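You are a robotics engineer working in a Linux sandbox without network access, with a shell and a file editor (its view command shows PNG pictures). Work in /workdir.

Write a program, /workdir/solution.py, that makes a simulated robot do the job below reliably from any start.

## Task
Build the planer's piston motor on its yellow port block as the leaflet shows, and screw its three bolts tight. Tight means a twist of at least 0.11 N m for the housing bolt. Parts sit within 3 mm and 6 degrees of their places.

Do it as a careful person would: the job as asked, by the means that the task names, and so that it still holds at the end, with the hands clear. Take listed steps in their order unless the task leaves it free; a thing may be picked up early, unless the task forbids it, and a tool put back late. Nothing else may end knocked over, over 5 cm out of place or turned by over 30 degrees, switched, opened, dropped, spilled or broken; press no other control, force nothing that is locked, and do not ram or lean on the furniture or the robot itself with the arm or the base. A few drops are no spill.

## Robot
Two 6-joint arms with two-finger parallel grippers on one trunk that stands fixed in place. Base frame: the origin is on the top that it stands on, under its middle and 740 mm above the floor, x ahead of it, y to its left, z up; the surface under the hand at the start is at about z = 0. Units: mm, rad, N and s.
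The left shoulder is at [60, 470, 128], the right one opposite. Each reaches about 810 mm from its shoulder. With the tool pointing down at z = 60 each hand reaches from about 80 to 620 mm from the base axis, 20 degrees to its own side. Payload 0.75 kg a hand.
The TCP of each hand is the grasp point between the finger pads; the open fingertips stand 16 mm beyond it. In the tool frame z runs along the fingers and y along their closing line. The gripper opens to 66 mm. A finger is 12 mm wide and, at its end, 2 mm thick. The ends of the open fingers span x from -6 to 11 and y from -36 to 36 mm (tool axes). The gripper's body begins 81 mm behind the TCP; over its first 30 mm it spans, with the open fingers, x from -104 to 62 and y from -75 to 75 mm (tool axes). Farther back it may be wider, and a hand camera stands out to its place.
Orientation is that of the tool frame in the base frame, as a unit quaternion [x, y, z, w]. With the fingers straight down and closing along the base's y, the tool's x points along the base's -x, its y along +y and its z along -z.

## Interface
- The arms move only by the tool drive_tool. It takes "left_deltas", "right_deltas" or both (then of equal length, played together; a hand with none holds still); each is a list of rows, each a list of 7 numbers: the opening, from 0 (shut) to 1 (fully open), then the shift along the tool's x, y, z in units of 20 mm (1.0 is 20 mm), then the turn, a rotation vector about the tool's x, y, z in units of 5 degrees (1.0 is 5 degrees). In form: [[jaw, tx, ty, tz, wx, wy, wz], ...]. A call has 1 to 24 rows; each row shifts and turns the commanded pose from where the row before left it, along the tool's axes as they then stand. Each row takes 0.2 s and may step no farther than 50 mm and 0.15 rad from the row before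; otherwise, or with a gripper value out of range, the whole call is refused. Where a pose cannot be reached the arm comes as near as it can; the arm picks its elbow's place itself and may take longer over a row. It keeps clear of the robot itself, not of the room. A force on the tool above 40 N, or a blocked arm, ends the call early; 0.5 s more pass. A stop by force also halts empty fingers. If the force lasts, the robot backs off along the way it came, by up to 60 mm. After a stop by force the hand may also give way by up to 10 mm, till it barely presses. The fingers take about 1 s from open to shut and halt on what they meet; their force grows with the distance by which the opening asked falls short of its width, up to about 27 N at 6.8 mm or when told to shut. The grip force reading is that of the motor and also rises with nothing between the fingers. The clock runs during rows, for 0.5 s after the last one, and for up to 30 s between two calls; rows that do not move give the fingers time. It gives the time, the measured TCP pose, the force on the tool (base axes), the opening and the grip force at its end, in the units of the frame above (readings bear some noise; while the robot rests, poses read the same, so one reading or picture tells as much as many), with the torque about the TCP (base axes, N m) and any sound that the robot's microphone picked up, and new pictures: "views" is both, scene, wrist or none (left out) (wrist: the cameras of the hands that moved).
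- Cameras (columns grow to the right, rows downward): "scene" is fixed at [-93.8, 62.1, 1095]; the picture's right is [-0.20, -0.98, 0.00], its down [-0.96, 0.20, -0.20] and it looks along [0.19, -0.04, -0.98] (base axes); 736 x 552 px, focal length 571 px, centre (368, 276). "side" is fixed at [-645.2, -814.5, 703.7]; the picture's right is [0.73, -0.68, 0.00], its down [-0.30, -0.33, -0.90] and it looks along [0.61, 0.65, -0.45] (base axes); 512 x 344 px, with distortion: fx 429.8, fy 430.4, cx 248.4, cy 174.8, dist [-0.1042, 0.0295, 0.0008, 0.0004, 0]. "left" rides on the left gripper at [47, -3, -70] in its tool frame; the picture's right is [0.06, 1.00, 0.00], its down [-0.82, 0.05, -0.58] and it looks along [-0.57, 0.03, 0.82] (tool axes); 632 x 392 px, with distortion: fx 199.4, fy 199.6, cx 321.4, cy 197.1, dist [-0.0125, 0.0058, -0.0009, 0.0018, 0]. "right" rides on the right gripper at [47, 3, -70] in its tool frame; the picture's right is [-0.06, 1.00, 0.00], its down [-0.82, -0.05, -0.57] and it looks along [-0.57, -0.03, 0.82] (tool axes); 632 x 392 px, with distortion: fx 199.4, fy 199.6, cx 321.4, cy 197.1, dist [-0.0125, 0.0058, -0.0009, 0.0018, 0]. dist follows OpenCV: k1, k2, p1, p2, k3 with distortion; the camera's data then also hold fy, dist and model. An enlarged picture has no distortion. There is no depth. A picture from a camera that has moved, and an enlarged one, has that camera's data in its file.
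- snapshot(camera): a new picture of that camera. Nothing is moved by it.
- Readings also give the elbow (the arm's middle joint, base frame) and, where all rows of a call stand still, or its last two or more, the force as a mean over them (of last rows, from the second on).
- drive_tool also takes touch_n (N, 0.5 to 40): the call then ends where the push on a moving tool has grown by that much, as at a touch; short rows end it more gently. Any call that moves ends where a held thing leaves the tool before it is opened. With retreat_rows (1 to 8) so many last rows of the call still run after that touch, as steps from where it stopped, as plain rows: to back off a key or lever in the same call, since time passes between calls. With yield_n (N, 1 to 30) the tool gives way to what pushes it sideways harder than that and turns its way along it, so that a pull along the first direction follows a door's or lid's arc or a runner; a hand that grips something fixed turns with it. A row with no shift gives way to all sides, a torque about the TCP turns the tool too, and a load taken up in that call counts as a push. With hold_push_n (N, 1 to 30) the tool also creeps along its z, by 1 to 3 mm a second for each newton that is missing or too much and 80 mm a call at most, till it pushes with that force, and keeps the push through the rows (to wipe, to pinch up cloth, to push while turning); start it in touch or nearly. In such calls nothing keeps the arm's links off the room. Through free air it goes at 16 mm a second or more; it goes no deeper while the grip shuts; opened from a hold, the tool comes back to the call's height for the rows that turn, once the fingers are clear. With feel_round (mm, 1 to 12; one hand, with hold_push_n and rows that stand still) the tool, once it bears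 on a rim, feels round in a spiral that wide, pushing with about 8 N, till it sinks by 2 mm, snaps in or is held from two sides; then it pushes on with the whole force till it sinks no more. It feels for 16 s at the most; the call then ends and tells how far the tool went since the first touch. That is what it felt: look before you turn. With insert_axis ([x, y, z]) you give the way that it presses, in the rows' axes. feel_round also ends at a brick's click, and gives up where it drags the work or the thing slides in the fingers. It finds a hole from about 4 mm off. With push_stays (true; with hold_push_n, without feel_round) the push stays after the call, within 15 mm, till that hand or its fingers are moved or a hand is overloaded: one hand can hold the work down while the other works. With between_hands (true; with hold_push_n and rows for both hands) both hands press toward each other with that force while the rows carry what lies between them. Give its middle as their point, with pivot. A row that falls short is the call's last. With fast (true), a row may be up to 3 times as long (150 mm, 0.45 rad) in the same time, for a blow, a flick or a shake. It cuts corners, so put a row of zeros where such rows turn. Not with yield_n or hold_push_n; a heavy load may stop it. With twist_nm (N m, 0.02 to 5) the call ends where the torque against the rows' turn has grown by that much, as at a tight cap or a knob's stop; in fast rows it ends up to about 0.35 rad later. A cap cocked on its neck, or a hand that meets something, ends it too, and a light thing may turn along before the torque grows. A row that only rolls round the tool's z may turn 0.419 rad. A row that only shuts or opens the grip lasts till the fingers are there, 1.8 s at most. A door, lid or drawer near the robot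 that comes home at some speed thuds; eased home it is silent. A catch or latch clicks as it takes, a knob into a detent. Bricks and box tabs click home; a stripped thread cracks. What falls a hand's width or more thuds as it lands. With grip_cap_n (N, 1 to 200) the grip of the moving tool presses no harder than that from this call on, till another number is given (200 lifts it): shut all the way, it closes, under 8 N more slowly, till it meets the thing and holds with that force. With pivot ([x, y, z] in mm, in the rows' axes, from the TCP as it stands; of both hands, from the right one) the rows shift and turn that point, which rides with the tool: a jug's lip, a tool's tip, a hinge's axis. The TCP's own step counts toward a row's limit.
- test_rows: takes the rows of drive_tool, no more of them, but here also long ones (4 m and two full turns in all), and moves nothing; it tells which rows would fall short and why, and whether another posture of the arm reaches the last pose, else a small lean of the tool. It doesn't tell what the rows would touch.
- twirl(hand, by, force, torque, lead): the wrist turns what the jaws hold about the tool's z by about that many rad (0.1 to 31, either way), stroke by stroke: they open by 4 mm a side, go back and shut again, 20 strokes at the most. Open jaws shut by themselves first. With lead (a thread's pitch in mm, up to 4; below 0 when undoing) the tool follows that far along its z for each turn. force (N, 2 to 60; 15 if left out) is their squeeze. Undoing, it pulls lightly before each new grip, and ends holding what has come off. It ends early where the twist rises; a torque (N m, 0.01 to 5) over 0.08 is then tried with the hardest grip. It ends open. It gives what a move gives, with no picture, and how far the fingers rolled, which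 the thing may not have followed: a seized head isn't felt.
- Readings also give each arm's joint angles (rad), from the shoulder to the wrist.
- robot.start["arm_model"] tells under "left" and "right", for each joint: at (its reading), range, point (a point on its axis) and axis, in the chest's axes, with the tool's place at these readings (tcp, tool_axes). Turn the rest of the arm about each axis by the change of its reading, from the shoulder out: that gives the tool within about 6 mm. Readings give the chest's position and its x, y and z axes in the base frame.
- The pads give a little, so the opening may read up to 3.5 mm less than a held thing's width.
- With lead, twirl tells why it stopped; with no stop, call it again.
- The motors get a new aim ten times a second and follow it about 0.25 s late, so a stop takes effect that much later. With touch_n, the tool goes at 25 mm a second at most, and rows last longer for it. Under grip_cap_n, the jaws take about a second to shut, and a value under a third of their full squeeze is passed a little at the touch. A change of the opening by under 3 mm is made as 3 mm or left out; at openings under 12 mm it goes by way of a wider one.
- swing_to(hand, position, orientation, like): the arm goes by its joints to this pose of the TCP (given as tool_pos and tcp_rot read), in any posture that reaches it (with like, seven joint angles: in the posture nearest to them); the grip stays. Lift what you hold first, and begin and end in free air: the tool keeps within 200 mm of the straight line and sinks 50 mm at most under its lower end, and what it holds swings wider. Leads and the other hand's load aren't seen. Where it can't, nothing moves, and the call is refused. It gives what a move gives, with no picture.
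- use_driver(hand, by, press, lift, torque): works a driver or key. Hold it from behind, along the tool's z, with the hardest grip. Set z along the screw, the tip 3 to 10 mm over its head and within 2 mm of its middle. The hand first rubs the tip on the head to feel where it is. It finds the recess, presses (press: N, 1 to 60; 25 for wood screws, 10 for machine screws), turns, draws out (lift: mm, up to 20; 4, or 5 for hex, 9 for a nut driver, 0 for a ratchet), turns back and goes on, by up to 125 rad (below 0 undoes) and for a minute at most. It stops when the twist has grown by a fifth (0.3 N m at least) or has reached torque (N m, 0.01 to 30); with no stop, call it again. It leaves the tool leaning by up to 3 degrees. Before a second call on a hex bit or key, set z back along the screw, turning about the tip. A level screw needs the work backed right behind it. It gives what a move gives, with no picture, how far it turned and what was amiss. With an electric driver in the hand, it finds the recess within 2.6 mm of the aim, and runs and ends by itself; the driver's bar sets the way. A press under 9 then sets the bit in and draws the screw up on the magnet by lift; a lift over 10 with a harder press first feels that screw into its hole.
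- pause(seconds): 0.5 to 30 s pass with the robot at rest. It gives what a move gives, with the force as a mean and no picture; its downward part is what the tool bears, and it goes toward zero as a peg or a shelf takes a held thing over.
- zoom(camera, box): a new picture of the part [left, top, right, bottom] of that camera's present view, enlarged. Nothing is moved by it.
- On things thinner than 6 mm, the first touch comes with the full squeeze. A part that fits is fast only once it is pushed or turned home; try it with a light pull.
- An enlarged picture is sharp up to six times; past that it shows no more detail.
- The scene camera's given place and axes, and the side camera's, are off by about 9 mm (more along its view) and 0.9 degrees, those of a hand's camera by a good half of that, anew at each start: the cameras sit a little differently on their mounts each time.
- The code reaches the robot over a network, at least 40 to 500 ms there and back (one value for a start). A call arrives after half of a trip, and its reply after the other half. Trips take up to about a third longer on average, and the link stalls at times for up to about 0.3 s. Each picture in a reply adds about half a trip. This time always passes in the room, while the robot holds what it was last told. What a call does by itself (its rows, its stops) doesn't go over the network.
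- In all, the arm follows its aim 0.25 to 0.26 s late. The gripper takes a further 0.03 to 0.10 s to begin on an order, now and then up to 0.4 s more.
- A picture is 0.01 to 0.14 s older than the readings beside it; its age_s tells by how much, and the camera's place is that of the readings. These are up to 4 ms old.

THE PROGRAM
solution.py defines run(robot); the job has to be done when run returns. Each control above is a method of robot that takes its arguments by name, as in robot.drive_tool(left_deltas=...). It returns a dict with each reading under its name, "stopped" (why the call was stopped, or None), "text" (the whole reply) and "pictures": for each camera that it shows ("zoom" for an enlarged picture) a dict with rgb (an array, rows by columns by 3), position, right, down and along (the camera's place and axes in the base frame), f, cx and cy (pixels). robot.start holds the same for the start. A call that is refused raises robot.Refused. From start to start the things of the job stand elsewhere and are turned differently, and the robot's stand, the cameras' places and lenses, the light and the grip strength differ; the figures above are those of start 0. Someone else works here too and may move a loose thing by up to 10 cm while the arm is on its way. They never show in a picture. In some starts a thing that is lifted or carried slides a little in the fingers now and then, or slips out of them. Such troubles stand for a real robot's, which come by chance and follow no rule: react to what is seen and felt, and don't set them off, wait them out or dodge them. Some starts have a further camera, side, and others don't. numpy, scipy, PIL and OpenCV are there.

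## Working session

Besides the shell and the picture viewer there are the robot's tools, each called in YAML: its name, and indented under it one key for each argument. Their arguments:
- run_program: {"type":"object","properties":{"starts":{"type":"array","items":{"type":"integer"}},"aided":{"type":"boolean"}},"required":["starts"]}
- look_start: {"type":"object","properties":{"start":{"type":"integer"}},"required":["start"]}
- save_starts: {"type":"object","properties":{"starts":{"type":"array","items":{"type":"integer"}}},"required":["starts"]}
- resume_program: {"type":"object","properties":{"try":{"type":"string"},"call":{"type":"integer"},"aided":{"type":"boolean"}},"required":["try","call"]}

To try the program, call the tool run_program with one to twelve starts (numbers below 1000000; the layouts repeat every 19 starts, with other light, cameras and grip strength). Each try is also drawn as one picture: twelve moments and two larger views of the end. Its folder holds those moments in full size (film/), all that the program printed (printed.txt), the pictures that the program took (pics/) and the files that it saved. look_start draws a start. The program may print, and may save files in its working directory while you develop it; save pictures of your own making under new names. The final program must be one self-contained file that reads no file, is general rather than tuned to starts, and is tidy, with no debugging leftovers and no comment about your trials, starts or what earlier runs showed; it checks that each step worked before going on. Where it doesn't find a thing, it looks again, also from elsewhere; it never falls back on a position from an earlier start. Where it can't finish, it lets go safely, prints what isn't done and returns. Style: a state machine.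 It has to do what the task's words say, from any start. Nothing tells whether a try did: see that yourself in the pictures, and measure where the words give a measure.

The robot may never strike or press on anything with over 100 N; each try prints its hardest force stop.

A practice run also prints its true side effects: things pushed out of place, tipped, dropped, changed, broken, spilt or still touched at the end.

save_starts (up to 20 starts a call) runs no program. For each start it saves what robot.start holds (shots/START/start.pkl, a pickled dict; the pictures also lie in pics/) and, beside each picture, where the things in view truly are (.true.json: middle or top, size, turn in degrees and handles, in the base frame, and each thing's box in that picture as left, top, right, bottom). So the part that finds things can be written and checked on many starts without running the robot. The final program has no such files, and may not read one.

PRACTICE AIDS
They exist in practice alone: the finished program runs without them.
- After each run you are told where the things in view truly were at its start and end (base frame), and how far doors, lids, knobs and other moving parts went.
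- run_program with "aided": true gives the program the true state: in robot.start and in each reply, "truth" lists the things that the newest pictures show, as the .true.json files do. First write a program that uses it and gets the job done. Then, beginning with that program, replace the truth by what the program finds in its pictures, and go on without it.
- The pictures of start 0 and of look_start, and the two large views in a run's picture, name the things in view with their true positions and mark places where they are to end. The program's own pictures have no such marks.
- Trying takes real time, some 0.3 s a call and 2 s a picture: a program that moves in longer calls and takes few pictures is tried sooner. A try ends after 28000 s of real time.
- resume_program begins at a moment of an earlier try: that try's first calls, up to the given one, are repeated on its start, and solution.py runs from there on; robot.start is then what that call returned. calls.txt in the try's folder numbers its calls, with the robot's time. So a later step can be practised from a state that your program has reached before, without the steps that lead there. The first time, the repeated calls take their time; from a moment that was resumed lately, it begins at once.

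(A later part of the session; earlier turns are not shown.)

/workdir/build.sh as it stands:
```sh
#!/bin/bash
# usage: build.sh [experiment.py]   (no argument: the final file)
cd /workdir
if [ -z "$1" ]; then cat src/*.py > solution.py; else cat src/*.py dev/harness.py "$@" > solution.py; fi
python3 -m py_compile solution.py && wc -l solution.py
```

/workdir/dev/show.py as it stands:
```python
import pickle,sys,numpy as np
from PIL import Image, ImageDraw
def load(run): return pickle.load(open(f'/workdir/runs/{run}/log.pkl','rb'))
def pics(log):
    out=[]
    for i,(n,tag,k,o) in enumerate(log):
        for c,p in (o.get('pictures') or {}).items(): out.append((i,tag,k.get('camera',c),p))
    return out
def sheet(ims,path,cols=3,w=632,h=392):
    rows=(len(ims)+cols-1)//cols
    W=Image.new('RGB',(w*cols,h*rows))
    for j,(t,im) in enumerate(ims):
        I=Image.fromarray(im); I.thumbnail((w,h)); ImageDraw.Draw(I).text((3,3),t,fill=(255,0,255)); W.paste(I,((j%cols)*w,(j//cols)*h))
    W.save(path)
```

```bash
cd /workdir && cat src/50_sight.py src/60_hands.py src/70_fitting.py
```

```text
# ---------------------------------------------------------------------------------------- sight

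class Sight:
    """Takes pictures and keeps the estimate of where the things and the hands are."""

    def __init__(self, robot):
        self.robot, self.estimate, self.things = robot, Estimate(), []
        self.scene = SceneCamera(robot, self.estimate)
        self.left, self.right = (Arm(robot, side, self.estimate) for side in ("left", "right"))

    def picture(self, eye, points=None, most=3.5):
        """A new view, enlarged as far as still shows all the points."""
        size = np.array(eye.lens.mask.shape[::-1], float)
        half, middle = size / 2, size / 2
        if points is not None:
            pixels = np.clip(eye.lens.project(apply(inv(eye.as_camera()[0]), points)), 0, size)
            half = half * max((np.ptp(pixels, axis=0) / size).max(), 1 / most)
            middle = np.clip((pixels.min(axis=0) + pixels.max(axis=0)) / 2, half, size - half)
        box = np.round(np.r_[middle - half, middle + half]).astype(int).tolist()
        view = View(self.robot.zoom(camera=eye.name, box=box)["pictures"]["zoom"])
        if eye is not self.scene:
            Fingers(eye.width).mask(view, eye.mount)
        return view

    def calibrate(self, arm):
        """Finds where the hand's camera sits, from the edges of the fingers."""
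        view, fingers, nominal = self.picture(arm), Fingers(arm.width), inv(arm.mount)
        view.mask[:] = 0
        doubt = carried(nominal[:3, 3]) @ np.diag(np.square([4, 4, 5, 0.007, 0.007, 0.007])) @ carried(nominal[:3, 3]).T
        fits = []
        for depth in np.arange(-12, 13, 3):
            T = pose((0, 0, depth)) @ nominal
            T[:3, 3] = shift_search(view, *visible_edges(view, fingers, T), 30) @ T[:3, 3]
            fits.append(fit_edges(view, fingers, T, nominal, doubt, (), 3))
        fit = max(fits, key=lambda fit: fit.support)
        if fit.support > 0.55:
            arm.mount = inv(fit.T)
        return fit.support > 0.55

    def screens(self, eye, thing):
        """What may hide part of a thing from a camera, as (shape, pose in the camera's frame)."""
        back = inv(eye.as_camera()[0])

        def cone(thing):
            middle = apply(back @ thing.pose, UP * thing.shape.height / 2)
            distance = np.linalg.norm(middle)
            return middle / distance, np.arcsin(min(1, np.hypot(thing.shape.radius, thing.shape.height / 2) / distance))
        axis, angle = cone(thing)
        return [(other.shape, back @ other.pose) for other in self.things
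                if other is not thing and np.arccos(np.clip(cone(other)[0] @ axis, -1, 1)) < angle + cone(other)[1]]

    def observe(self, eye, view, thing, least=0.25):
        """Fits a thing in a view and takes the fit into the estimate. Tells whether it was seen."""
        T, doubt, _ = self.estimate.sighting(eye, thing)
        fit = locate(view, thing.shape, T, doubt, self.screens(eye, thing))
        if fit.support > least:
            self.estimate.update(eye, thing, fit)
        return fit.support > least

    def add(self, shape, T, slack, turn):
        """Enters a thing that stands upright near T, within about `slack` mm and `turn` rad."""
        thing = Thing(shape, T)
        self.things.append(thing)
        self.estimate.reset(thing, np.diag(np.square([slack, slack, 0.3, 0.002, 0.002, turn])))
        return thing

    def tiles(self, area):
        """Enlarged scene views that cover an area (x0, y0, x1, y1), each with its own part of it."""
        xs, ys = (np.linspace(area[i], area[i + 2], int((area[i + 2] - area[i]) / 300) + 2) for i in (0, 1))
        tiles = []
        for x0, x1 in zip(xs, xs[1:]):
            for y0, y1 in zip(ys, ys[1:]):
                corners = [(x, y, z) for x in (x0 - 40, x1 + 40) for y in (y0 - 40, y1 + 40) for z in (0, 50)]
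                tiles.append((self.picture(self.scene, corners, 6), (x0, y0, x1, y1)))
        return tiles

    def forget(self, thing):
        if thing in self.things:
            self.things.remove(thing)

    def kind_of_disc(self, view, shape, T):
        """Which of the four parts with the same round outline a view shows at T."""
        supports = {}
        for rival, face in DISCS.items():
            place = T @ upright(z=DISCS[shape] - face)
            supports[rival] = locate(view, rival, place, spread(place, [0.7, 0.7, 3, 0.01, 0.01, 2])).support
        return next(rival for rival in DISCS if supports[rival] > 0.85 * max(supports.values()))

    def search(self, eye, tiles, shape, floors, least):
        """Searches views, each in its own area, for a thing that is not yet known."""
        camera = eye.as_camera()[0]
        places = [(score, T, view) for view, area in tiles for floor in floors
                  for score, T in plan_search(view, camera, shape, floor, area, 4) if not self.occupied(T, shape)]
        fits = []
        for _, T, view in sorted(places, key=lambda place: -place[0])[:4]:
            seen = inv(camera) @ T
            fits.append((locate(view, shape, seen, spread(seen, [2, 2, 10, 0.015, 0.015, 0.03])), T, view))
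        for fit, T, view in sorted(fits, key=lambda entry: -entry[0].support):
            if fit.support > least and (shape not in DISCS or self.kind_of_disc(view, shape, fit.T) is shape):
                thing = self.add(shape, T, 40, 0.1)
                self.estimate.update(eye, thing, fit)
                return thing
        return None

    def occupied(self, T, shape):
        """Whether a known thing stands where this one would."""
        return any(solid.gaps(apply(inv(thing.pose), [T[:3, 3]]))[0] < 0.3 * min(shape.radius, 30)
                   for thing in self.things for solid in thing.shape.solids if solid.top > 3.5)

    def look(self, arm, *things, focus=None, margin=10.0):
        """One picture from a hand: checks its load and places the things. Tells which were seen."""
        focus = list(focus or things[-1:])
        if arm.load:
            focus.append(arm.load)
        view = self.picture(arm, np.vstack([thing.corners(margin) for thing in focus]))
        if arm.load:
            self.check_grip(arm, view)
        return [self.observe(arm, view, thing) for thing in things]

    def check_grip(self, arm, view):
        """Measures how the load sits in the fingers."""
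        T = inv(arm.mount) @ arm.grip
        axes = np.kron(np.eye(2), arm.mount[:3, :3].T)
        lever = carried(arm.grip[:3, 3] - [0, 0, TIP - 4])
        doubt = axes @ lever @ np.diag(np.square([1.0, 0.5, 1.0, 0.008, 0.02, 0.03])) @ lever.T @ axes.T
        fit = locate(view, arm.load.shape, T, doubt)
        if fit.support < 0.15:
            raise Trouble("the %s is not seen in the fingers" % arm.load.shape.name)
        arm.grip = arm.mount @ fit.T


# ------------------------------------------------------------------------------------- handling

GRIPS = {VALVE: (-1.5, 59), BARREL: (24.0, 60), GUIDE: (1.0, 29), RETAINER: (-3.0, 60), PISTON: (41.0, 14),
         SHAFT: (90.0, 16), THRUST: (-2.5, 59), HOUSING: (83.5, 30), BOLT: (91.3, 13)}
PAD = 1.5


def hand_points(width):
    """Points on the outside of a gripper and its camera, in the tool frame."""
    fingers = [(x, sign * (width / 2 + 2 + 0.55 * back), TIP - back)
               for back in (0, 15, 30, 45, 60) for x in (-3 - 0.35 * back, 8 + 0.2 * back) for sign in (-1, 1)]
    body = [(x, y, -81) for x in np.linspace(-104, 62, 6) for y in np.linspace(-75, 75, 6)]
    camera = [(x, y, -55) for x in (35, 70) for y in (-25, 0, 25)]
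    return np.array(fingers + body + camera)


class Hands(Sight):
    """Fetches things and sets them in their places."""

    def obstacles(self, points, *but):
        """For each solid in the room, how far the points lie beside it, and the height of its top."""
        return [(solid.gaps(apply(inv(thing.pose), points)), thing.pose[2, 3] + solid.top)
                for thing in self.things if thing not in but for solid in thing.shape.solids]

    def clearance(self, tool, width, *but):
        points = apply(tool, hand_points(width))
        return min(np.maximum(gaps, points[:, 2] - top).min() for gaps, top in self.obstacles(points, *but))

    def travel(self, arm, target):
        """Carries the tool over everything on its way, and down to the target."""
        here = arm.tool()
        hang, reach = TIP, 45
        if arm.load:
            hang, reach = max(TIP, arm.grip[2, 3]), max(45, arm.load.shape.radius)
        level = 0
        for gaps, top in self.obstacles(np.linspace(here[:3, 3], target[:3, 3], 20), arm.load):
            if gaps.min() < 150:
                level = max(level, top + 22 + (hang if gaps.min() < reach + 25 else -55))
        arm.move(*[raised(T, level - T[2, 3]) for T in (here, target) if T[2, 3] < level], target)

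    def park(self, arm):
        x, y, _ = arm.chain.points[0]
        self.travel(arm, arm.pointing_down((x + 290, y, 240)))

    def grasp_pose(self, arm, thing, turn):
        height = GRIPS[thing.shape][0]
        tool = arm.pointing_down(apply(thing.pose, UP * (height + TIP)), turn)
        return tool @ pose((-PAD, 0, 0))

    def grasp(self, arm, thing, turns=np.arange(-90, 91, 15) * DEG):
        """Takes hold of a thing that stands upright, and lifts it."""
        height, width = GRIPS[thing.shape]
        opening = min(OPENING, width + 12)
        turn = max(turns, key=lambda turn: min(self.clearance(self.grasp_pose(arm, thing, turn), opening, thing), 15)
                   - 3 * abs(turn))
        depth = thing.shape.height - height
        arm.jaw = opening / OPENING
        self.travel(arm, raised(self.grasp_pose(arm, thing, turn), depth + 45))
        for above, margin in ((45, 35), (8, 12)):
            if above < 45:
                arm.move(raised(self.grasp_pose(arm, thing, turn), depth + above), pace=15)
            if not self.look(arm, thing, margin=margin)[0]:
                raise Trouble("the %s is not at its place" % thing.shape.name)
        tips = np.array([0, 0, TIP])
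        arm.steer(raised(self.grasp_pose(arm, thing, turn), depth + 4), tips, [1, 1, 2.5, 0.015, 0.015, 0.02])
        arm.move(raised(self.grasp_pose(arm, thing, turn), 1.0), pace=8)
        self.look(arm, thing)
        arm.steer(self.grasp_pose(arm, thing, turn), tips, [0.8, 0.8, 1.1, 0.012, 0.012, 0.02])
        arm.set_jaw(0)
        if abs(arm.width - width + 1.5) > 3.5:
            raise Trouble("the fingers missed the %s" % thing.shape.name)
        arm.load, arm.grip = thing, inv(arm.tool()) @ thing.pose
        arm.grip[1, 3], thing.holder = 0, arm
        self.look(arm, focus=[thing])


# -------------------------------------------------------------------------------------- fitting

class Level:
    """A point on a thing that the foot of a part has to pass, or to end at."""

    def __init__(self, thing, z, at=AXIS):
        self.thing, self.point = thing, np.array([*at, z], float)

    def position(self):
        return apply(self.thing.pose, self.point)


class Fitter(Hands):
    """Leads held parts through narrow places to their seats."""

    def over(self, arm, level, height, yaw, shift=(0, 0)):
        """The tool's pose that holds the load upright, with its foot `height` above a level."""
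        return upright(*(level.position() + [*shift, height]), yaw) @ inv(arm.grip)

    def height(self, arm, level):
        return arm.load.pose[2, 3] - level.position()[2]

    def enter(self, arm, gate, yaw, watch, depth):
        """Lowers the load through a gate by `depth`; where it is held up, lifts it and aims anew."""
        slack = [0.6, 0.6, 1.5, 0.012, 0.012, 0.012 if arm.load.shape.period else 0.1]
        for shift in np.r_[np.zeros((3, 2)), ring(0.9, 5), ring(1.6, 6)]:
            arm.steer(self.over(arm, gate, 2.5, yaw(), shift), arm.grip[:3, 3], slack)
            watch()
            arm.steer(self.over(arm, gate, 2.5, yaw(), shift), arm.grip[:3, 3], slack)
            arm.move(self.over(arm, gate, -depth, yaw(), shift), pace=3, free=False)
            note('enter', self.height(arm, gate), arm.load.pose[:3, 3] - gate.position(), arm.force)
            if self.height(arm, gate) < -2:
                return
            arm.move(raised(arm.tool(), 4), free=False)
        raise Trouble("the %s does not go in" % arm.load.shape.name)

    def release(self, arm, rest):
        """Opens the fingers, expects the load to settle at height `rest`, and draws the hand off."""
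        thing, T = arm.load, arm.load.pose
        arm.relax()
        arm.set_jaw(arm.width + 9)
        thing.holder, arm.load, thing.place = None, None, upright(*T[:2, 3], rest, yaw_of(T))
        self.estimate.reset(thing, np.diag(np.square([1.2, 1.2, 1.5, 0.01, 0.01, 0.03])))
        arm.move(raised(arm.tool(), thing.shape.height - GRIPS[thing.shape][0] + 30), pace=8, free=False)
```

```bash
cd /workdir && cat dev/setup5.py dev/e9.py dev/harness.py dev/lib.py dev/c6.py
```

```text
def setup(rob):
    S=Hands(rob)
    for arm in (S.left,S.right):
        arm.settle(raised(arm.tool(),15)); S.park(arm)
    area=(0,-400,450,400); wide=[(S.picture(S.scene,[(x,y,0) for x in (-20,470) for y in (-430,430)]),area)]; tiles=S.tiles(area)
    S.by={}
    for sh,fl in ((BLOCK,0),(TRAY,0),(STAND,0),(HOUSING,0),(BARREL,0),(VALVE,13),(RETAINER,13),(THRUST,13),(GUIDE,0)):
        S.by[sh.name]=t=S.search(S.scene,wide if sh.radius>70 else tiles,sh,[fl],0.3 if sh.radius>70 else 0.42); note('found',sh.name,t and (t.pose[:3,3],yaw_of(t.pose)/DEG))
    B=S.by[BLOCK.name]
    for arm in (S.right,S.left):
        S.travel(arm,arm.pointing_down(B.pose[:3,3]+UP*200)); note('calib',S.calibrate(arm))
        S.look(arm,B,margin=50); note('offsets',1000*arm.offsets,B.pose[:3,3])
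        arm.move(arm.pointing_down(B.pose[:3,3]+UP*140,0.6)); S.look(arm,B); note('offsets',1000*arm.offsets,B.pose[:3,3])
        arm.move(arm.pointing_down(B.pose[:3,3]+UP*140,-0.6)); S.look(arm,B); note('offsets',1000*arm.offsets,B.pose[:3,3])
        if arm is S.right:
            for n in (TRAY,STAND):
                t=S.by[n.name]
                for turn in (0,1):
                    arm.move(raised(arm.tool(),190-arm.tool()[2,3]),arm.pointing_down(t.pose[:3,3]+UP*190,turn)); S.look(arm,t,margin=25); note('offsets',1000*arm.offsets,t.pose[:3,3])
            S.park(arm)
    return S
def cam_pose(arm,c,dist,elev,turn=0.0,off=0.0):
    R0=arm.pointing_down(c,turn)[:3,:3]; out=-R0[:,0]
    R=R0@rot([0,-(55*DEG-elev-off),0])
    return pose(c-dist*(out*np.cos(elev)-UP*np.sin(elev))-R@arm.mount[:3,3],R)
def watch_side(S,things,tag):
    arm=S.right; S.robot.tag=tag
    v=S.picture(arm,np.vstack([t.corners(5) for t in things[-1:]]),5); S.robot.tag=''
    for t in things:
        if not t.holder: S.observe(arm,v,t)
def put(S,arm,t,gates,seat,yaw,marks,tips=-99,focus=None):
    watch=lambda:S.look(arm,*marks,focus=focus or marks[-1:])
    S.travel(arm,S.over(arm,gates[0],20,yaw())); watch()
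    arm.move(S.over(arm,gates[0],4,yaw()),pace=8)
    for g in gates:
        if S.height(arm,g)>6: arm.move(S.over(arm,g,3,yaw()),pace=6,free=False)
        if S.height(arm,g)>-2: S.enter(arm,g,yaw,watch,6)
    floor=max(-3,tips+0.5-(arm.grip[2,3]-TIP))
    arm.move(S.over(arm,seat,floor,yaw()),pace=5,free=False); note('seat',t.shape.name,'floor',floor,t.pose[:3,3]-seat.position(),arm.force); watch()
    note('seat',t.pose[:3,3]-seat.position(),'grip',arm.grip[:3,3])
    S.release(arm,seat.position()[2]); S.look(arm,*marks,t)
    note('PLACED',t.shape.name,(inv(S.by[BLOCK.name].pose)@t.pose)[:3,3],wrap(yaw_of(t.pose)-yaw())/DEG,tilt_of(t.pose)/DEG)
def fetch(S,arm,t,*turns):
    S.grasp(arm,t,*turns); note('GRASPED',t.shape.name,arm.width,arm.grip[:3,3],rotvec(arm.grip[:3,:3]@DOWN)/DEG)
    arm.move(raised(arm.tool(),40),pace=8)
def nearest(t,base):
    spin=wrap(yaw_of(t.pose)-yaw_of(base.pose)); spin-=wrap(spin,t.shape.period) if t.shape.period else 0
    return lambda:yaw_of(base.pose)+spin
def dev_main(rob):
    S=setup(rob); B=S.by[BLOCK.name]; L=S.left; valve,barrel,guide,ret=(S.by[s.name] for s in (VALVE,BARREL,GUIDE,RETAINER))
    c=B.pose[:3,3]+UP*75; S.right.move(raised(cam_pose(S.right,c,270,15*DEG,off=10*DEG),40),cam_pose(S.right,c,270,15*DEG,off=10*DEG)); watch_side(S,[B],'block')
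    checkpoint(S,'setup')
    fetch(S,L,valve); put(S,L,valve,[Level(B,55),Level(B,49)],Level(B,45),nearest(valve,B),[B],0,[valve]); watch_side(S,[B,valve],'valve'); checkpoint(S,'valve')
    fetch(S,L,barrel); put(S,L,barrel,[Level(B,55)],Level(B,50),nearest(barrel,B),[B],-99,[barrel]); watch_side(S,[B,barrel],'barrel'); checkpoint(S,'barrel')
    S.travel(L,L.pointing_down(guide.pose[:3,3]+UP*170))
    if not S.look(L,guide,margin=30)[0]:
        S.park(L); S.forget(guide); guide=S.by[GUIDE.name]=S.search(S.scene,S.tiles((100,0,450,400)),GUIDE,[0],0.42)
    fetch(S,L,guide); put(S,L,guide,[Level(barrel,48)],Level(barrel,40),nearest(guide,B),[B,barrel],0); watch_side(S,[B,barrel,guide],'guide'); checkpoint(S,'guide')
    fetch(S,L,ret); put(S,L,ret,[Level(guide,14)],Level(guide,7),nearest(ret,barrel),[B,barrel,guide],-7,[ret]); watch_side(S,[B,barrel,guide,ret],'ret'); checkpoint(S,'ret')


# ======================= DEV HARNESS
import pickle, time, os, sys, io, traceback
np.set_printoptions(linewidth=200, suppress=True, precision=2)
LOG=[]; FITS=[]; CALL=[0]; T0=time.time()
_note=open('notes.txt','a',buffering=1)
def note(*a): print('[%d]'%CALL[0],*a,file=_note)
class Rec:
    def __init__(s, robot): s.r=robot; s.start=robot.start; s.Refused=robot.Refused; s.tag=''; s.last=robot.start
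    def __getattr__(s,n):
        f=getattr(s.r,n)
        def g(**k):
            CALL[0]+=1
            o=f(**k)
            for c,p in (o.get('pictures') or {}).items(): p['call']=CALL[0]
            r={a:b for a,b in o.items() if a not in('pictures',)}
            if n=='zoom': r['cam']={a:b for a,b in o['pictures']['zoom'].items() if a!='rgb'}
            else:
                s.last=o
                if n in('drive_tool','swing_to') and not o.get('stopped'): r.pop('text',None)
            if o.get('stopped') or n=='twirl': note(n,'STOPPED',o.get('stopped'),'|',o['text'][:300].replace('\n',' '))
            LOG.append((CALL[0],n,s.tag,k,r))
            return o
        return g
_vi=View.__init__
def _view_init(self,p): _vi(self,p); self.call=p.get('call',0)
View.__init__=_view_init
_locate=locate
def locate(view,shape,prior,doubt,others=(),**k):
    t=time.process_time(); f=_locate(view,shape,prior,doubt,others,**k); d=twist_between(prior,f.T)
    R=prior[:3,:3]
    FITS.append(dict(call=view.call,shape=shape.name,prior=prior,doubt=doubt,others=[(s.name,T) for s,T in others],T=f.T,support=f.support,count=f.count,mask=cv2.imencode('.png',view.mask)[1]))
    note('   fit %-16s f%4d sup %.2f n %4d d'%(shape.name,view.f,f.support,f.count),d[:3]@R,np.degrees(d[3:]@R),'chi %.1f cpu %.2f'%(np.sqrt(d@np.linalg.solve(doubt,d)),time.process_time()-t))
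    return f
class _P(pickle.Pickler):
    def persistent_id(s,o):
        if isinstance(o,Rec): return ('robot',0)
        if isinstance(o,Shape): return ('shape',o.name)
        if isinstance(o,type) and globals().get(o.__name__) is o: return ('class',o.__name__)
        if isinstance(o,np.ndarray) and o.ndim==3 and o.size>100000: return ('none',0)
def checkpoint(obj,name):
    with open('state_%04d_%s.pkl'%(CALL[0],name),'wb') as f: _P(f).dump(obj)
    dump()
def restore(path,robot):
    class U(pickle.Unpickler):
        def persistent_load(s,i):
            if i[0]=='robot': return robot
            if i[0]=='none': return None
            if i[0]=='class': return globals()[i[1]]
            return [v for v in globals().values() if isinstance(v,Shape) and v.name==i[1]][0]
    CALL[0]=int(os.path.basename(path).split('_')[1])
    return U(open(path,'rb')).load()
def dump():
    pickle.dump((LOG,FITS),open('log.pkl','wb'))
def run(robot):
    cv2.setNumThreads(1)
    rob=Rec(robot)
    try: dev_main(rob)
    except Exception: traceback.print_exc(limit=-4,file=sys.stdout); note(traceback.format_exc())
    finally: dump(); print('calls',CALL[0],'wall %.0f cpu %.0f'%(time.time()-T0,time.process_time()))
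_follow=Arm.follow
def follow(self,path,free=True):
    q0=self.joints; _follow(self,path,free); J=self.chain.forward(self.joints)[1]; e=self.joints-path[-1]
    note('  mv',self.name[0],'n',len(path),'dq',np.round(1000*(path[-1]-q0)).astype(int),'miss',np.round(1000*e,1),'mm',np.round(J[:3]@e,1),'sag',np.round(1000*self.sag).astype(int),'play',np.round(1000*self.play).astype(int),'' if free else 'contact')
Arm.follow=follow
START=int(os.getcwd().split('start')[-1].split('_')[0])
import glob,sys,pickle,json,os,time
sys.path.insert(0,'/workdir/dev')
for _f in sorted(glob.glob('/workdir/src/*.py')): exec(compile(open(_f).read(),_f,'exec'))
from show import load,pics,sheet
from PIL import Image
np.set_printoptions(linewidth=200,suppress=True,precision=2)
SH={v.name:v for v in list(globals().values()) if isinstance(v,Shape)}
class Run:
    def __init__(s,name):
        s.dir=glob.glob('/workdir/runs/'+name)[0]; s.log,s.fits=pickle.load(open(s.dir+'/log.pkl','rb')); s.by={e[0]:e for e in s.log}
        z=s.zooms(); f=sorted(glob.glob(s.dir+'/pics/*_zoom.png'),key=lambda n:int(os.path.basename(n).split('_')[0])); s.files=dict(zip(z,f[-len(z):] if len(f)>len(z)+2 else f))
    def zooms(s): return [e[0] for e in s.log if e[1]=='zoom']
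    def view(s,call):
        p=dict(s.by[call][4]['cam']); p['rgb']=np.array(Image.open(s.files[call]).convert('RGB')); v=View(p); v.call=call
        for f in s.fits:
            if f['call']==call: v.mask=cv2.imdecode(f['mask'],0); break
        return v
    def draw(s,call,k=1.5,prior=False,crop=None):
        v=s.view(call); im=cv2.resize(v.rgb,None,fx=k,fy=k,interpolation=cv2.INTER_CUBIC); t=str(call)
        for f in s.fits:
            if f['call']==call and f['shape'] in SH:
                oth=[(SH[n],T) for n,T in f['others'] if n in SH]
                if prior: overlay(v,SH[f['shape']],f['prior'],oth,k,(255,0,0),im)
                overlay(v,SH[f['shape']],f['T'],oth,k,(0,255,0),im); t+=' %s %.2f'%(f['shape'].split()[-1],f['support'])
        return t,im
def overlay(view,shape,T,others=(),k=2,color=(0,255,0),im=None):
    if im is None: im=cv2.resize(view.rgb,None,fx=k,fy=k,interpolation=cv2.INTER_CUBIC)
    p,t=visible_edges(view,shape,T,others)
    for u,v in np.round((view.project(p)+.5)*k-.5).astype(int): im[v,u]=color
    return im
def crop_to(im,view,shape,T,k=2,pad=20):
    p,t=visible_edges(view,shape,T); q=(view.project(p)+.5)*k
    a=np.maximum(q.min(0)-pad,0).astype(int); b=(q.max(0)+pad).astype(int)
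    return im[a[1]:b[1],a[0]:b[0]]
def rectify(v,T,w,z0,z1,k=8,gain=1.0):
    """view resampled on the plane through the part's axis that faces the camera, with a mm grid"""
    eye=inv(T)[:3,3]; d=eye[:2]/np.hypot(*eye[:2]); side=np.array([-d[1],d[0],0])
    xs=np.arange(-w,w,1/k); zs=np.arange(z1,z0,-1/k); P=xs[None,:,None]*side+zs[:,None,None]*UP
    im=v.sample(v.rgb,v.project(apply(T,P))); im=(255*(im/255.)**(1/gain)).astype('u1')
    for z in range(int(z0)+1,int(z1)):
        y=int((z1-z)*k); im[y,:(16 if z%5==0 else 6)]=(255,0,0); im[y,-(16 if z%5==0 else 6):]=(255,0,0)
        if z%5==0:
            im[y,::4]=(255,0,0); cv2.putText(im,str(z),(17,y+4),0,.4,(255,0,255))
    for x in range(-int(w)+1,int(w)):
        u=int((x+w)*k); im[::(4 if x%5==0 else 10**9),u]=(0,255,0)
        for z in range(int(z0)//10*10+10,int(z1),10): y=int((z1-z)*k); im[max(y-3,0):y+3,u]=(0,255,0)
    return im,np.hypot(*eye[:2]),eye[2]
def samples(runs,shape,least=0.2,cam=None,minf=0):
    out=[]
    for name in runs:
        r=Run(name)
        for f in r.fits:
            c=r.by[f['call']][3]['camera']
            if f['shape']==shape and f['support']>least and c!='scene' and r.by[f['call']][4]['cam']['f']>minf:
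                out.append([r.view(f['call']),f['T'].copy(),[(SH[n],T) for n,T in f['others'] if n in SH],name[:3]+name[9:]+':%d'%f['call'],f['prior']])
    return out
def bundle(make,p0,S,sigmas=(4,3,2,2,1.4,1.4,1,1,.8,.8),sp=1.5,pose_sd=(10,10,10,.05,.05,.05),use_prior=False):
    names=list(p0); th=np.array([p0[k] for k in names],float); t0=th.copy(); n=len(th)
    for sigma in sigmas:
        sh=make(**dict(zip(names,th))); alt=[make(**dict(zip(names,th+1e-4*np.eye(n)[i]))) for i in range(n)]
        N=n+6*len(S); A=np.zeros((N,N)); b=np.zeros(N); A[:n,:n]=np.eye(n)/sp**2; b[:n]=(t0-th)/sp**2; sup=[]
        for k,s in enumerate(S):
            v,T,oth=s[:3]; eye=inv(T)[:3,3]; P,Tn=sh.contours(eye); pts=apply(T,P); keep=np.flatnonzero((pts[:,2]>10)&v.shows(v.project(pts)))
            for (sc,pl),sl in [(o,-1.0) for o in oth]+[((sh,T),0.12)]:
                bk=inv(pl); keep=keep[~sc.hides(apply(bk,pts[keep]),bk[:3,3],sl)]
            pts=pts[keep]; an,no=v.normals(pts,Tn[keep]@T[:3,:3].T); off,st=v.crossings(an,no,int(2.5*sigma+2))
            vo=st*np.exp(-.5*(off/sigma)**2); tot=vo.sum(1); pull=(vo*off).sum(1)/(tot+1e-9); w=tot/(tot+.25)/(6*sigma**2); sup.append(vo.max(1).mean())
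            J=pixel_jacobian(v,pts,no,T[:3,3]); D=np.zeros((len(keep),n))
            for i,a in enumerate(alt):
                Q=list(a.contours(eye))[0]
                if len(Q)==len(P): D[:,i]=(J[:,:3]*((Q-P)[keep]@T[:3,:3].T)).sum(1)/1e-4
            idx=np.r_[np.arange(n),n+6*k+np.arange(6)]; M=np.c_[D,J]
            A[np.ix_(idx,idx)]+=M.T@(M*w[:,None]); b[idx]+=M.T@(w*pull)
            K=np.linalg.inv(spread(T,pose_sd)); A[np.ix_(idx[n:],idx[n:])]+=K
            if use_prior: b[idx[n:]]+=K@twist_between(T,s[4])
        d=np.linalg.solve(A,b)*1.3; th=th+d[:n]
        for k,s in enumerate(S): s[1]=moved(s[1],d[n+6*k:n+6*k+6])
    sd=np.sqrt(np.diag(np.linalg.inv(A))[:n]); print(' '.join('%s=%.2f(%.2f)'%x for x in zip(names,th,sd))); print(' support',np.array(sup))
    return make(**dict(zip(names,th))),dict(zip(names,th))
def show_fits(sh,S,path='/workdir/pics/c1.png',cols=3,w=632,h=392,k=2):
    sheet([(s[3],crop_to(overlay(s[0],sh,s[1],s[2],k),s[0],sh,s[1],k)) for s in S],path,cols,w,h)
from lib import *
ims=[]
for name in sys.argv[1:]:
    r=Run(name)
    for e in r.log:
        if e[1]=='zoom' and e[2]:
            v=r.view(e[0]); f=[f for f in r.fits if f['call']==e[0]][0]
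            im=overlay(v,SH[f['shape']],f['T'],k=2) if 0 else cv2.resize(v.rgb,None,fx=2,fy=2,interpolation=cv2.INTER_CUBIC)
            u=int(v.project(f['T'][:3,3])[0]*2); u=np.clip(u,160,1264-160)
            ims.append(('%s %d %s f%d %.2f'%(name[-6:],e[0],e[2],v.f,f['support']),np.ascontiguousarray(im[::-1,u-160:u+160][:,::-1])))
sheet(ims,'/workdir/pics/c1.png',6,320,784)
```

```bash
cd /workdir && sed -i 's/S=Hands(rob)/S=Fitter(rob)/' dev/setup5.py && ./build.sh dev/setup5.py dev/e9.py
```

```text
1167 solution.py
```

run_program:
  starts: [1,2]

```text
start 1: the program ran to its end; ended at 355 s after 194 calls; force stops 0; side effects: motor valve is still touched; picture: runs/015_start1/film.png
truly, at the start (base frame, mm): valve plate middle [75.0, 145.0, 16.0], turned -70.0 degrees; cylinder barrel middle [180.0, 167.0, 24.0], turned -102.0 degrees; ball guide middle [262.0, 170.0, 7.0], turned -65.0 degrees; piston retainer middle [75.0, 235.0, 15.0], turned -90.0 degrees; motor piston middle [59.0, -169.0, 29.0], turned -90.0 degrees; motor piston middle [59.0, -215.0, 29.0], turned -90.0 degrees; motor piston middle [59.0, -261.0, 29.0], turned -90.0 degrees; motor piston middle [105.0, -169.0, 29.0], turned -90.0 degrees; motor piston middle [105.0, -215.0, 29.0], turned -90.0 degrees; motor piston middle [105.0, -261.0, 29.0], turned -90.0 degrees; motor piston middle [151.0, -169.0, 29.0], turned -90.0 degrees; motor piston middle [151.0, -215.0, 29.0], turned -90.0 degrees; motor piston middle [151.0, -261.0, 29.0], turned -90.0 degrees; drive shaft middle [250.0, -166.0, 58.0], turned -90.0 degrees; thrust plate middle [75.0, 325.0, 16.0], turned -90.0 degrees; motor housing middle [226.0, 285.0, 49.0], turned -89.0 degrees
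truly, at the end (base frame, mm): valve plate middle [210.0, 0.0, 56.0], turned -90.0 degrees; cylinder barrel middle [180.0, 167.0, 24.0], turned -102.0 degrees; ball guide middle [262.0, 170.0, 7.0], turned -65.0 degrees; piston retainer middle [75.0, 235.0, 15.0], turned -90.0 degrees; motor piston middle [59.0, -169.0, 29.0], turned -90.0 degrees; motor piston middle [59.0, -215.0, 29.0], turned -90.0 degrees; motor piston middle [59.0, -261.0, 29.0], turned -90.0 degrees; motor piston middle [105.0, -169.0, 29.0], turned -90.0 degrees; motor piston middle [105.0, -215.0, 29.0], turned -90.0 degrees; motor piston middle [105.0, -261.0, 29.0], turned -90.0 degrees; motor piston middle [151.0, -169.0, 29.0], turned -90.0 degrees; motor piston middle [151.0, -215.0, 29.0], turned -90.0 degrees; motor piston middle [151.0, -261.0, 29.0], turned -90.0 degrees; drive shaft middle [250.0, -166.0, 58.0], turned -90.0 degrees; thrust plate middle [75.0, 325.0, 16.0], turned -90.0 degrees; motor housing middle [226.0, 285.0, 49.0], turned -89.0 degrees
Traceback (most recent call last):
  File "solution.py", line 1100, in run
    try: dev_main(rob)
         ~~~~~~~~^^^^^
  File "solution.py", line 1161, in dev_main
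    fetch(S,L,valve); put(S,L,valve,[Level(B,55),Level(B,49)],Level(B,45),nearest(valve,B),[B],0,[valve]); watch_side(S,[B,valve],'valve'); checkpoint(S,'valve')
                      ~~~^^^^^^^^^^^^^^^^^^^^^^^^^^^^^^^^^^^^^^^^^^^^^^^^^^^^^^^^^^^^^^^^^^^^^^^^^^^^^^^^
  File "solution.py", line 1145, in put
    if S.height(arm,g)>-2: S.enter(arm,g,yaw,watch,6)
                           ~~~~~~~^^^^^^^^^^^^^^^^^^^
  File "solution.py", line 1032, in enter
    raise Trouble("the %s does not go in" % arm.load.shape.name)
<run_path>.Trouble: the valve plate does not go in
calls 194 wall 320 cpu 54

start 2: the program ran to its end; ended at 357 s after 201 calls; force stops 0; side effects: motor valve is still touched; picture: runs/015_start2/film.png
truly, at the start (base frame, mm): valve plate middle [75.0, 145.0, 16.0], turned -70.0 degrees; cylinder barrel middle [161.0, 146.0, 24.0], turned -96.0 degrees; ball guide middle [236.0, 163.0, 7.0], turned -112.0 degrees; piston retainer middle [75.0, 235.0, 15.0], turned -90.0 degrees; motor piston middle [59.0, -169.0, 29.0], turned -90.0 degrees; motor piston middle [59.0, -215.0, 29.0], turned -90.0 degrees; motor piston middle [59.0, -261.0, 29.0], turned -90.0 degrees; motor piston middle [105.0, -169.0, 29.0], turned -90.0 degrees; motor piston middle [105.0, -215.0, 29.0], turned -90.0 degrees; motor piston middle [105.0, -261.0, 29.0], turned -90.0 degrees; motor piston middle [151.0, -169.0, 29.0], turned -90.0 degrees; motor piston middle [151.0, -215.0, 29.0], turned -90.0 degrees; motor piston middle [151.0, -261.0, 29.0], turned -90.0 degrees; drive shaft middle [250.0, -166.0, 58.0], turned -90.0 degrees; thrust plate middle [75.0, 325.0, 16.0], turned -90.0 degrees; motor housing middle [286.0, 265.0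, 49.0], turned -102.0 degrees
truly, at the end (base frame, mm): valve plate middle [210.0, 0.0, 56.0], turned -89.0 degrees; cylinder barrel middle [161.0, 146.0, 24.0], turned -96.0 degrees; ball guide middle [236.0, 163.0, 7.0], turned -112.0 degrees; piston retainer middle [75.0, 235.0, 15.0], turned -90.0 degrees; motor piston middle [59.0, -169.0, 29.0], turned -90.0 degrees; motor piston middle [59.0, -215.0, 29.0], turned -90.0 degrees; motor piston middle [59.0, -261.0, 29.0], turned -90.0 degrees; motor piston middle [105.0, -169.0, 29.0], turned -90.0 degrees; motor piston middle [105.0, -215.0, 29.0], turned -90.0 degrees; motor piston middle [105.0, -261.0, 29.0], turned -90.0 degrees; motor piston middle [151.0, -169.0, 29.0], turned -90.0 degrees; motor piston middle [151.0, -215.0, 29.0], turned -90.0 degrees; motor piston middle [151.0, -261.0, 29.0], turned -90.0 degrees; drive shaft middle [250.0, -166.0, 58.0], turned -90.0 degrees; thrust plate middle [75.0, 325.0, 16.0], turned -90.0 degrees; motor housing middle [286.0, 265.0, 49.0], turned -102.0 degrees
Traceback (most recent call last):
  File "solution.py", line 1100, in run
    try: dev_main(rob)
         ~~~~~~~~^^^^^
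  File "solution.py", line 1161, in dev_main
    fetch(S,L,valve); put(S,L,valve,[Level(B,55),Level(B,49)],Level(B,45),nearest(valve,B),[B],0,[valve]); watch_side(S,[B,valve],'valve'); checkpoint(S,'valve')
                      ~~~^^^^^^^^^^^^^^^^^^^^^^^^^^^^^^^^^^^^^^^^^^^^^^^^^^^^^^^^^^^^^^^^^^^^^^^^^^^^^^^^
  File "solution.py", line 1145, in put
    if S.height(arm,g)>-2: S.enter(arm,g,yaw,watch,6)
                           ~~~~~~~^^^^^^^^^^^^^^^^^^^
  File "solution.py", line 1032, in enter
    raise Trouble("the %s does not go in" % arm.load.shape.name)
<run_path>.Trouble: the valve plate does not go in
calls 201 wall 323 cpu 55
```

```bash
cd /workdir && grep -n -A75 GRASPED runs/015_start1/notes.txt | cut -c1-200
```

```text
107:[47] GRASPED valve plate 58.1 [ 1.4   0.1  17.53] [   0.06    0.38 -106.78]
108-[48]   mv l n 6 dq [  0 -80 -57   0 137  -1] miss [-0.  -8.   2.9 -3.5 -3.1  0.7] mm [ 0.6 -0.   1.9] sag [ 1 15  8  0 -1  1] play [ 2 18  9  2  4  3] 
109-[49]   mv l n 10 dq [-258  498 -816    4  323 -609] miss [-0.6  7.1 13.7 -2.6  0.8 -3.6] mm [-0.4  4.3 -7.5] sag [ 1 19 12  0 -1  1] play [ 2 17  7  3  4  2] 
110-[50]    fit valve plate      f 532 sup 0.51 n  621 d [0.1  0.4  0.68] [ 0.87 -0.27  0.13] chi 1.1 cpu 0.21
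111-[50]    fit port block       f 532 sup 0.40 n  670 d [1.43 3.27 4.71] [ 0.18 -0.18  0.22] chi 1.6 cpu 0.38
112-[51]   mv l n 1 dq [ -5 -12  37   8 -57  -2] miss [ 1.2  9.   0.4  0.5 -4.1 -2.6] mm [-0.6 -0.4 -4.6] sag [ 2 24 12  0 -2  0] play [ 2 18  7  3  3  2] 
113-[52]   mv l n 1 dq [ 0 -6  0 -3  3  5] miss [-0.2  5.4 -0.5 -3.8  3.1 -1.6] mm [ 0.6  1.  -2.6] sag [ 2 27 12 -1 -2  0] play [ 2 19  7  2  3  2] 
114-[53]   mv l n 1 dq [ 0 -5  0  4 -3  0] miss [-0.7  0.7 -0.7  1.5 -3.3  0. ] mm [ 0.3 -0.8 -0.1] sag [ 2 27 12 -1 -2  0] play [ 2 19  7  2  3  2] 
115-[54]   mv l n 1 dq [0 0 0 0 4 0] miss [ 0.2 -0.4  0.  -1.9 -1.8 -0. ] mm [ 0.3 -0.3  0.2] sag [ 2 27 12 -1 -3  0] play [ 2 19  7  2  3  2] 
116-[55]    fit valve plate      f 532 sup 0.49 n  621 d [-0.04  0.01 -0.  ] [ 0.01 -0.02  0.05] chi 0.1 cpu 0.22
117-[55]    fit port block       f 532 sup 0.40 n  702 d [ 0.13 -0.15 -0.  ] [-0.    0.02  0.01] chi 0.5 cpu 0.14
118-[56]   mv l n 3 dq [ -1   7  17   4 -25  -2] miss [-0.2 -1.  -3.9  1.3  3.6 -3. ] mm [ 0.  -0.5  1.6] sag [ 2 27 12 -1 -3  0] play [ 2 19  7  2  3  2] contact
119-[56] enter -4.376107809260269 [ 0.   -0.51 -4.38] [ 1.1 -3.6  0.9]
120-[57]    fit valve plate      f 532 sup 0.48 n  623 d [0.02 0.1  0.19] [0.43 0.04 0.02] chi 0.5 cpu 0.22
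121-[57]    fit port block       f 532 sup 0.40 n  708 d [-0.17 -0.03  0.11] [0.01 0.05 0.01] chi 0.9 cpu 0.05
122-[58]   mv l n 3 dq [  0   3  22   1 -31   1] miss [ 0.5 -5.4 -8.2 -1.  11.5  3.7] mm [ 0.1 -0.4  5. ] sag [ 2 27 12 -1 -3  0] play [ 2 19  7  2  3  2] contact
123-[58] enter -0.9903964916673189 [ 0.11 -0.49 -0.99] [-1.   3.5  2.2]
124-[59]   mv l n 1 dq [ 0 -4 -7  0 11  0] miss [-0.1  1.3 -1.2  0.   2.2 -0.1] mm [-0.   0.2 -0.3] sag [ 2 27 12 -1 -3  0] play [ 2 19  7  2  3  2] contact
125-[60]    fit valve plate      f 532 sup 0.50 n  623 d [0.01 0.02 0.02] [ 0.04 -0.03  0.04] chi 0.1 cpu 0.20
126-[60]    fit port block       f 532 sup 0.41 n  712 d [ 0.03  0.05 -0.03] [ 0.01 -0.02  0.  ] chi 0.3 cpu 0.05
127-[61]   mv l n 3 dq [ -1   8  17   2 -25  -5] miss [-1.5 -8.4 -3.1  3.3  5.1 -0.1] mm [ 0.3 -0.3  5.1] sag [ 2 27 12 -1 -3  0] play [ 2 19  7  2  3  2] contact
128-[61] enter -0.9452929360792766 [ 0.24 -0.51 -0.95] [ 1.3 -2.4  3.2]
129-[62]   mv l n 1 dq [ 0 -4 -7  0 11  0] miss [ 2.1  1.1  1.2 -4.9  0.2  2.9] mm [-0.2  0.4 -0.9] sag [ 2 27 12 -1 -3  0] play [ 2 19  7  2  3  2] contact
130-[63]    fit valve plate      f 532 sup 0.49 n  623 d [-0.02 -0.   -0.  ] [-0.09 -0.01 -0.08] chi 0.1 cpu 0.20
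131-[63]    fit port block       f 532 sup 0.41 n  713 d [-0.22 -0.03  0.01] [ 0.    0.   -0.04] chi 0.8 cpu 0.05
132-[64]   mv l n 3 dq [  0  13   7   1 -14  -1] miss [-0.1 -9.8 -1.5  0.7  6.5 -1.7] mm [-0.2  0.2  5.3] sag [ 2 27 12 -1 -3  0] play [ 2 19  7  2  3  2] contact
133-[64] enter -0.7554485634287715 [-0.16  0.1  -0.76] [-0.1  0.3  2.1]
134-[65]   mv l n 1 dq [ 0 -4 -7  0 11  0] miss [-0.8  0.5  0.6 -1.5 -2.  -2.1] mm [ 0.7  0.  -0.4] sag [ 2 27 12 -1 -3  0] play [ 2 19  7  2  3  2] contact
135-[66]    fit valve plate      f 528 sup 0.50 n  623 d [ 0.02 -0.01 -0.03] [ 0.05 -0.03  0.06] chi 0.1 cpu 0.20
136-[66]    fit port block       f 528 sup 0.41 n  721 d [0.23 0.06 0.01] [ 0.03 -0.01 -0.03] chi 1.0 cpu 0.05
137-[67]   mv l n 3 dq [ -1  14   7   1 -15   0] miss [ -0.4 -10.   -1.1   3.6   6.    4. ] mm [-0.5  0.1  5.3] sag [ 2 27 12 -1 -3  0] play [ 2 19  7  2  3  2] contact
138-[67] enter -0.755576884493081 [ 0.33 -0.04 -0.76] [-0.7  1.3 -1.2]
139-[68]   mv l n 1 dq [ 0 -4 -7  0 11  0] miss [ 2.1  2.1  0.4 -4.9 -1.2  2.8] mm [-0.1 -0.1 -1.1] sag [ 2 27 12 -1 -3  0] play [ 2 19  7  2  3  2] contact
140-[69]   mv l n 1 dq [ 0  0  0 -1  4 -4] miss [ 0.1 -0.9  0.3  1.1 -1.3  2.3] mm [-0.2 -0.3  0.4] sag [ 2 27 12 -1 -3  0] play [ 2 19  7  2  3  3] 
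141-[70]    fit valve plate      f 528 sup 0.50 n  623 d [ 0.01 -0.01 -0.01] [ 0.01  0.03 -0.02] chi 0.1 cpu 0.21
142-[70]    fit port block       f 528 sup 0.41 n  722 d [-0.06  0.17 -0.26] [ 0.02  0.   -0.02] chi 0.8 cpu 0.06
143-[71]   mv l n 3 dq [ -1  10  14   1 -21  -4] miss [-0.7 -8.7 -3.6  4.3  5.8 -1.3] mm [-0.3 -0.5  5.3] sag [ 2 27 12 -1 -3  0] play [ 2 19  7  2  3  3] contact
144-[71] enter -0.6882527469412523 [-0.07  0.14 -0.69] [ 1.5 -3.3  4.8]
145-[72]   mv l n 1 dq [ 0 -4 -7  0 11  0] miss [ 0.9 -2.9  3.5 -3.4 -3.9 -0.2] mm [0.2 0.1 0.5] sag [ 2 27 12 -1 -3  0] play [ 2 19  7  2  3  3] contact
146-[73]   mv l n 1 dq [0 3 0 3 2 0] miss [-1.6 -2.8 -0.7  1.8 -0.6 -3. ] mm [ 0.6 -0.3  1.6] sag [ 2 26 12  0 -3  0] play [ 2 20  7  2  3  3] 
147-[74]   mv l n 1 dq [0 3 0 2 1 0] miss [-0.1 -0.8 -4.2  0.1  0.3  5. ] mm [ 0.4 -1.1  1.6] sag [ 2 25 12  0 -3  0] play [ 2 20  7  2  3  3] 
148-[75]   mv l n 1 dq [ 0  0  5  0  0 -5] miss [ 0.2 -1.2 -0.1 -1.9 -2.9 -0.5] mm [ 0.4 -0.6  0.7] sag [ 2 25 12  0 -3  0] play [ 2 20  7  2  3  3] 
149-[76]    fit valve plate      f 532 sup 0.51 n  623 d [ 0.02 -0.01  0.  ] [-0.04  0.06 -0.02] chi 0.1 cpu 0.21
150-[76]    fit port block       f 532 sup 0.41 n  710 d [ 0.02 -0.24  0.49] [-0.07 -0.01  0.05] chi 1.1 cpu 0.05
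151-[77]   mv l n 3 dq [  4  14   6  -7 -13   8] miss [-1.5 -7.6 -4.6 -0.3  5.6 -3.2] mm [ 1.  -0.4  5.1] sag [ 2 25 12  0 -3  0] play [ 2 20  7  2  3  3] contact
152-[77] enter -0.9534940995700794 [ 0.29 -0.04 -0.95] [-1.  -1.5  5. ]
153-[78]   mv l n 1 dq [ 0 -4 -7  0 11  0] miss [ 0.8  2.9 -1.3 -1.7  0.   1.9] mm [ 0.  -0.2 -1.1] sag [ 2 25 12  0 -3  0] play [ 2 20  7  2  3  3] contact
154-[79]   mv l n 1 dq [0 0 0 5 0 0] miss [-0.3 -0.5  0.3 -3.2 -0.4  0. ] mm [0.7 0.2 0.2] sag [ 2 25 12 -1 -3  0] play [ 2 20  7  2  3  3] 
155-[80]   mv l n 1 dq [0 0 0 4 0 0] miss [ 0.2 -0.2  0.  -3.8  0.1 -0. ] mm [0.6 0.2 0.1] sag [ 2 25 12 -1 -3  0] play [ 2 20  7  3  3  3] 
156-[81]   mv l n 1 dq [0 0 0 3 0 0] miss [ 0.  -0.3 -0.2 -3.4 -0.1  0. ] mm [0.6 0.1 0.2] sag [ 2 25 12 -2 -3  0] play [ 2 20  7  3  3  3] 
157-[82]   mv l n 1 dq [0 0 0 3 0 0] miss [ 0.2 -0.2  0.  -3.2  0.1 -0. ] mm [0.5 0.2 0.1] sag [ 2 25 12 -2 -3  0] play [ 2 20  7  3  3  3] 
158-[83]   mv l n 1 dq [0 0 0 3 0 0] miss [-0.  -0.1  0.2 -2.9  0.2 -0. ] mm [0.5 0.2 0. ] sag [ 2 25 12 -3 -3  0] play [ 2 20  7  3  3  3] 
159-[84]   mv l n 1 dq [0 0 0 3 0 0] miss [-1.5 -0.6  0.   1.2  1.4 -2. ] mm [0.4 0.4 0.3] sag [ 2 25 12 -3 -3  0] play [ 2 20  7  3  3  3] 
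160-[85]    fit valve plate      f 532 sup 0.48 n  622 d [-0.04 -0.01 -0.05] [-0.06  0.02  0.  ] chi 0.1 cpu 0.21
161-[85]    fit port block       f 532 sup 0.41 n  708 d [ 0.09  0.07 -0.27] [ 0.02 -0.01 -0.01] chi 0.5 cpu 0.14
162-[86]   mv l n 3 dq [  3  15   5  -5 -14   4] miss [ -2.5 -10.2  -0.6   2.4   4.   -1.1] mm [0.8 0.2 5.2] sag [ 2 25 12 -3 -3  0] play [ 2 20  7  3  3  3] contact
163-[86] enter -0.8234130660606809 [ 0.02 -0.46 -0.82] [0.1 1.3 2.8]
164-[87]   mv l n 1 dq [ 0 -4 -7  0 11  0] miss [ 0.5  1.7  2.3  0.2 -1.9  1.9] mm [-0.4  0.3 -1.5] sag [ 2 25 12 -3 -3  0] play [ 2 20  7  3  3  3] contact
165-[88]   mv l n 1 dq [ 0  0  0 -2 -4  0] miss [ 1.9 -0.9 -0.2 -2.6  3.1  4. ] mm [-0.6  0.3  0.5] sag [ 2 25 12 -3 -2  0] play [ 2 20  7  3  3  3] 
166-[89]    fit valve plate      f 532 sup 0.49 n  623 d [-0.    0.04  0.05] [ 0.14 -0.09  0.01] chi 0.2 cpu 0.21
167-[89]    fit port block       f 532 sup 0.40 n  714 d [-0.02 -0.11  0.15] [-0.03  0.02  0.07] chi 0.8 cpu 0.06
168-[90]   mv l n 1 dq [ 0  0  0 -1 -3  0] miss [ 0.4  0.2 -0.3 -0.5  2.8  0. ] mm [-0.2  0.4 -0. ] sag [ 2 25 12 -3 -2  0] play [ 2 20  7  3  3  3] 
169-[91]   mv l n 3 dq [ -3  14   4   7 -13  -8] miss [  1.  -10.8   0.   -0.    7.    1.2] mm [-0.7  0.6  5.3] sag [ 2 25 12 -3 -2  0] play [ 2 20  7  3  3  3] contact
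170-[91] enter -0.7044301755422708 [-0.36 -0.4  -0.7 ] [-2.1  7.2  0.3]
171-[92]   mv l n 1 dq [ 0 -4 -7  0 11  0] miss [-1.7  2.  -0.2  2.2 -0.3 -2.1] mm [ 0.4  0.1 -1. ] sag [ 2 25 12 -3 -2  0] play [ 2 20  7  3  3  3] contact
172-[93]   mv l n 1 dq [ 0  0  0 -8 -1  0] miss [-0.5 -0.4  0.3  7.3  0.5  0. ] mm [-1.1 -0.2  0.1] sag [ 2 25 12 -2 -2  0] play [ 2 20  7  3  4  3] 
173-[94]   mv l n 1 dq [ 0  0  0 -6  0  0] miss [ 0.8 -0.   0.1  4.5  0.1 -0. ] mm [-1.2 -0.3 -0. ] sag [ 2 25 12 -1 -2  0] play [ 2 20  7  3  4  3] 
174-[95]   mv l n 1 dq [ 0  0  0 -6  0  0] miss [ 1.7 -0.4  0.1  1.2  0.3 -0. ] mm [-1.1 -0.3  0.2] sag [ 2 25 12 -1 -2  0] play [ 2 20  7  3  4  3] 
175-[96]   mv l n 1 dq [-4  0  0  5 -1  0] miss [ 1.8 -0.1 -0.2  2.8  1.  -2. ] mm [-1.4 -0.3  0.1] sag [ 2 25 12 -1 -1  0] play [ 3 20  7  3  4  3] 
176-[97]   mv l n 1 dq [ 0  0  0 -7  0  0] miss [ 0.8  0.8 -0.7  4.1  1.1  0. ] mm [-1.1 -0.3 -0.2] sag [ 2 25 12  0 -1  0] play [ 3 20  7  4  4  3] 
177-[98]   mv l n 1 dq [ 0  0  0 -6 -1  4] miss [ 0.6 -0.2 -0.   4.2  1.1 -0.3] mm [-1.1 -0.1  0.1] sag [ 2 25 12  1 -1  0] play [ 3 20  7  4  4  3] 
178-[99]   mv l n 1 dq [ 0  0  0 -6 -1  0] miss [-0.  -0.4  0.7  5.6 -0.2  1. ] mm [-1.1 -0.2 -0. ] sag [ 2 25 12  2 -1  0] play [ 3 20  7  4  4  3] 
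179-[100]    fit valve plate      f 532 sup 0.50 n  622 d [-0.01 -0.01 -0.04] [-0.1  -0.01  0.03] chi 0.1 cpu 0.21
180-[100]    fit port block       f 532 sup 0.41 n  717 d [ 0.02 -0.04 -0.27] [ 0.01 -0.01 -0.03] chi 0.5 cpu 0.14
181-[101]   mv l n 1 dq [ 0  0  0 -6  0  0] miss [ 1.  -0.3 -0.3  3.4  1.   0. ] mm [-1.1 -0.2  0.2] sag [ 2 25 12  2 -1  0] play [ 3 20  7  4  4  3] 
182-[102]   mv l n 1 dq [-4  0  0  3 -1 -6] miss [ 3.3 -0.7  0.1  0.3  1.4  0.6] mm [-1.7 -0.3  0.3] sag [ 3 25 12  2 -1  0] play [ 3 20  7  4  4  3] 
```

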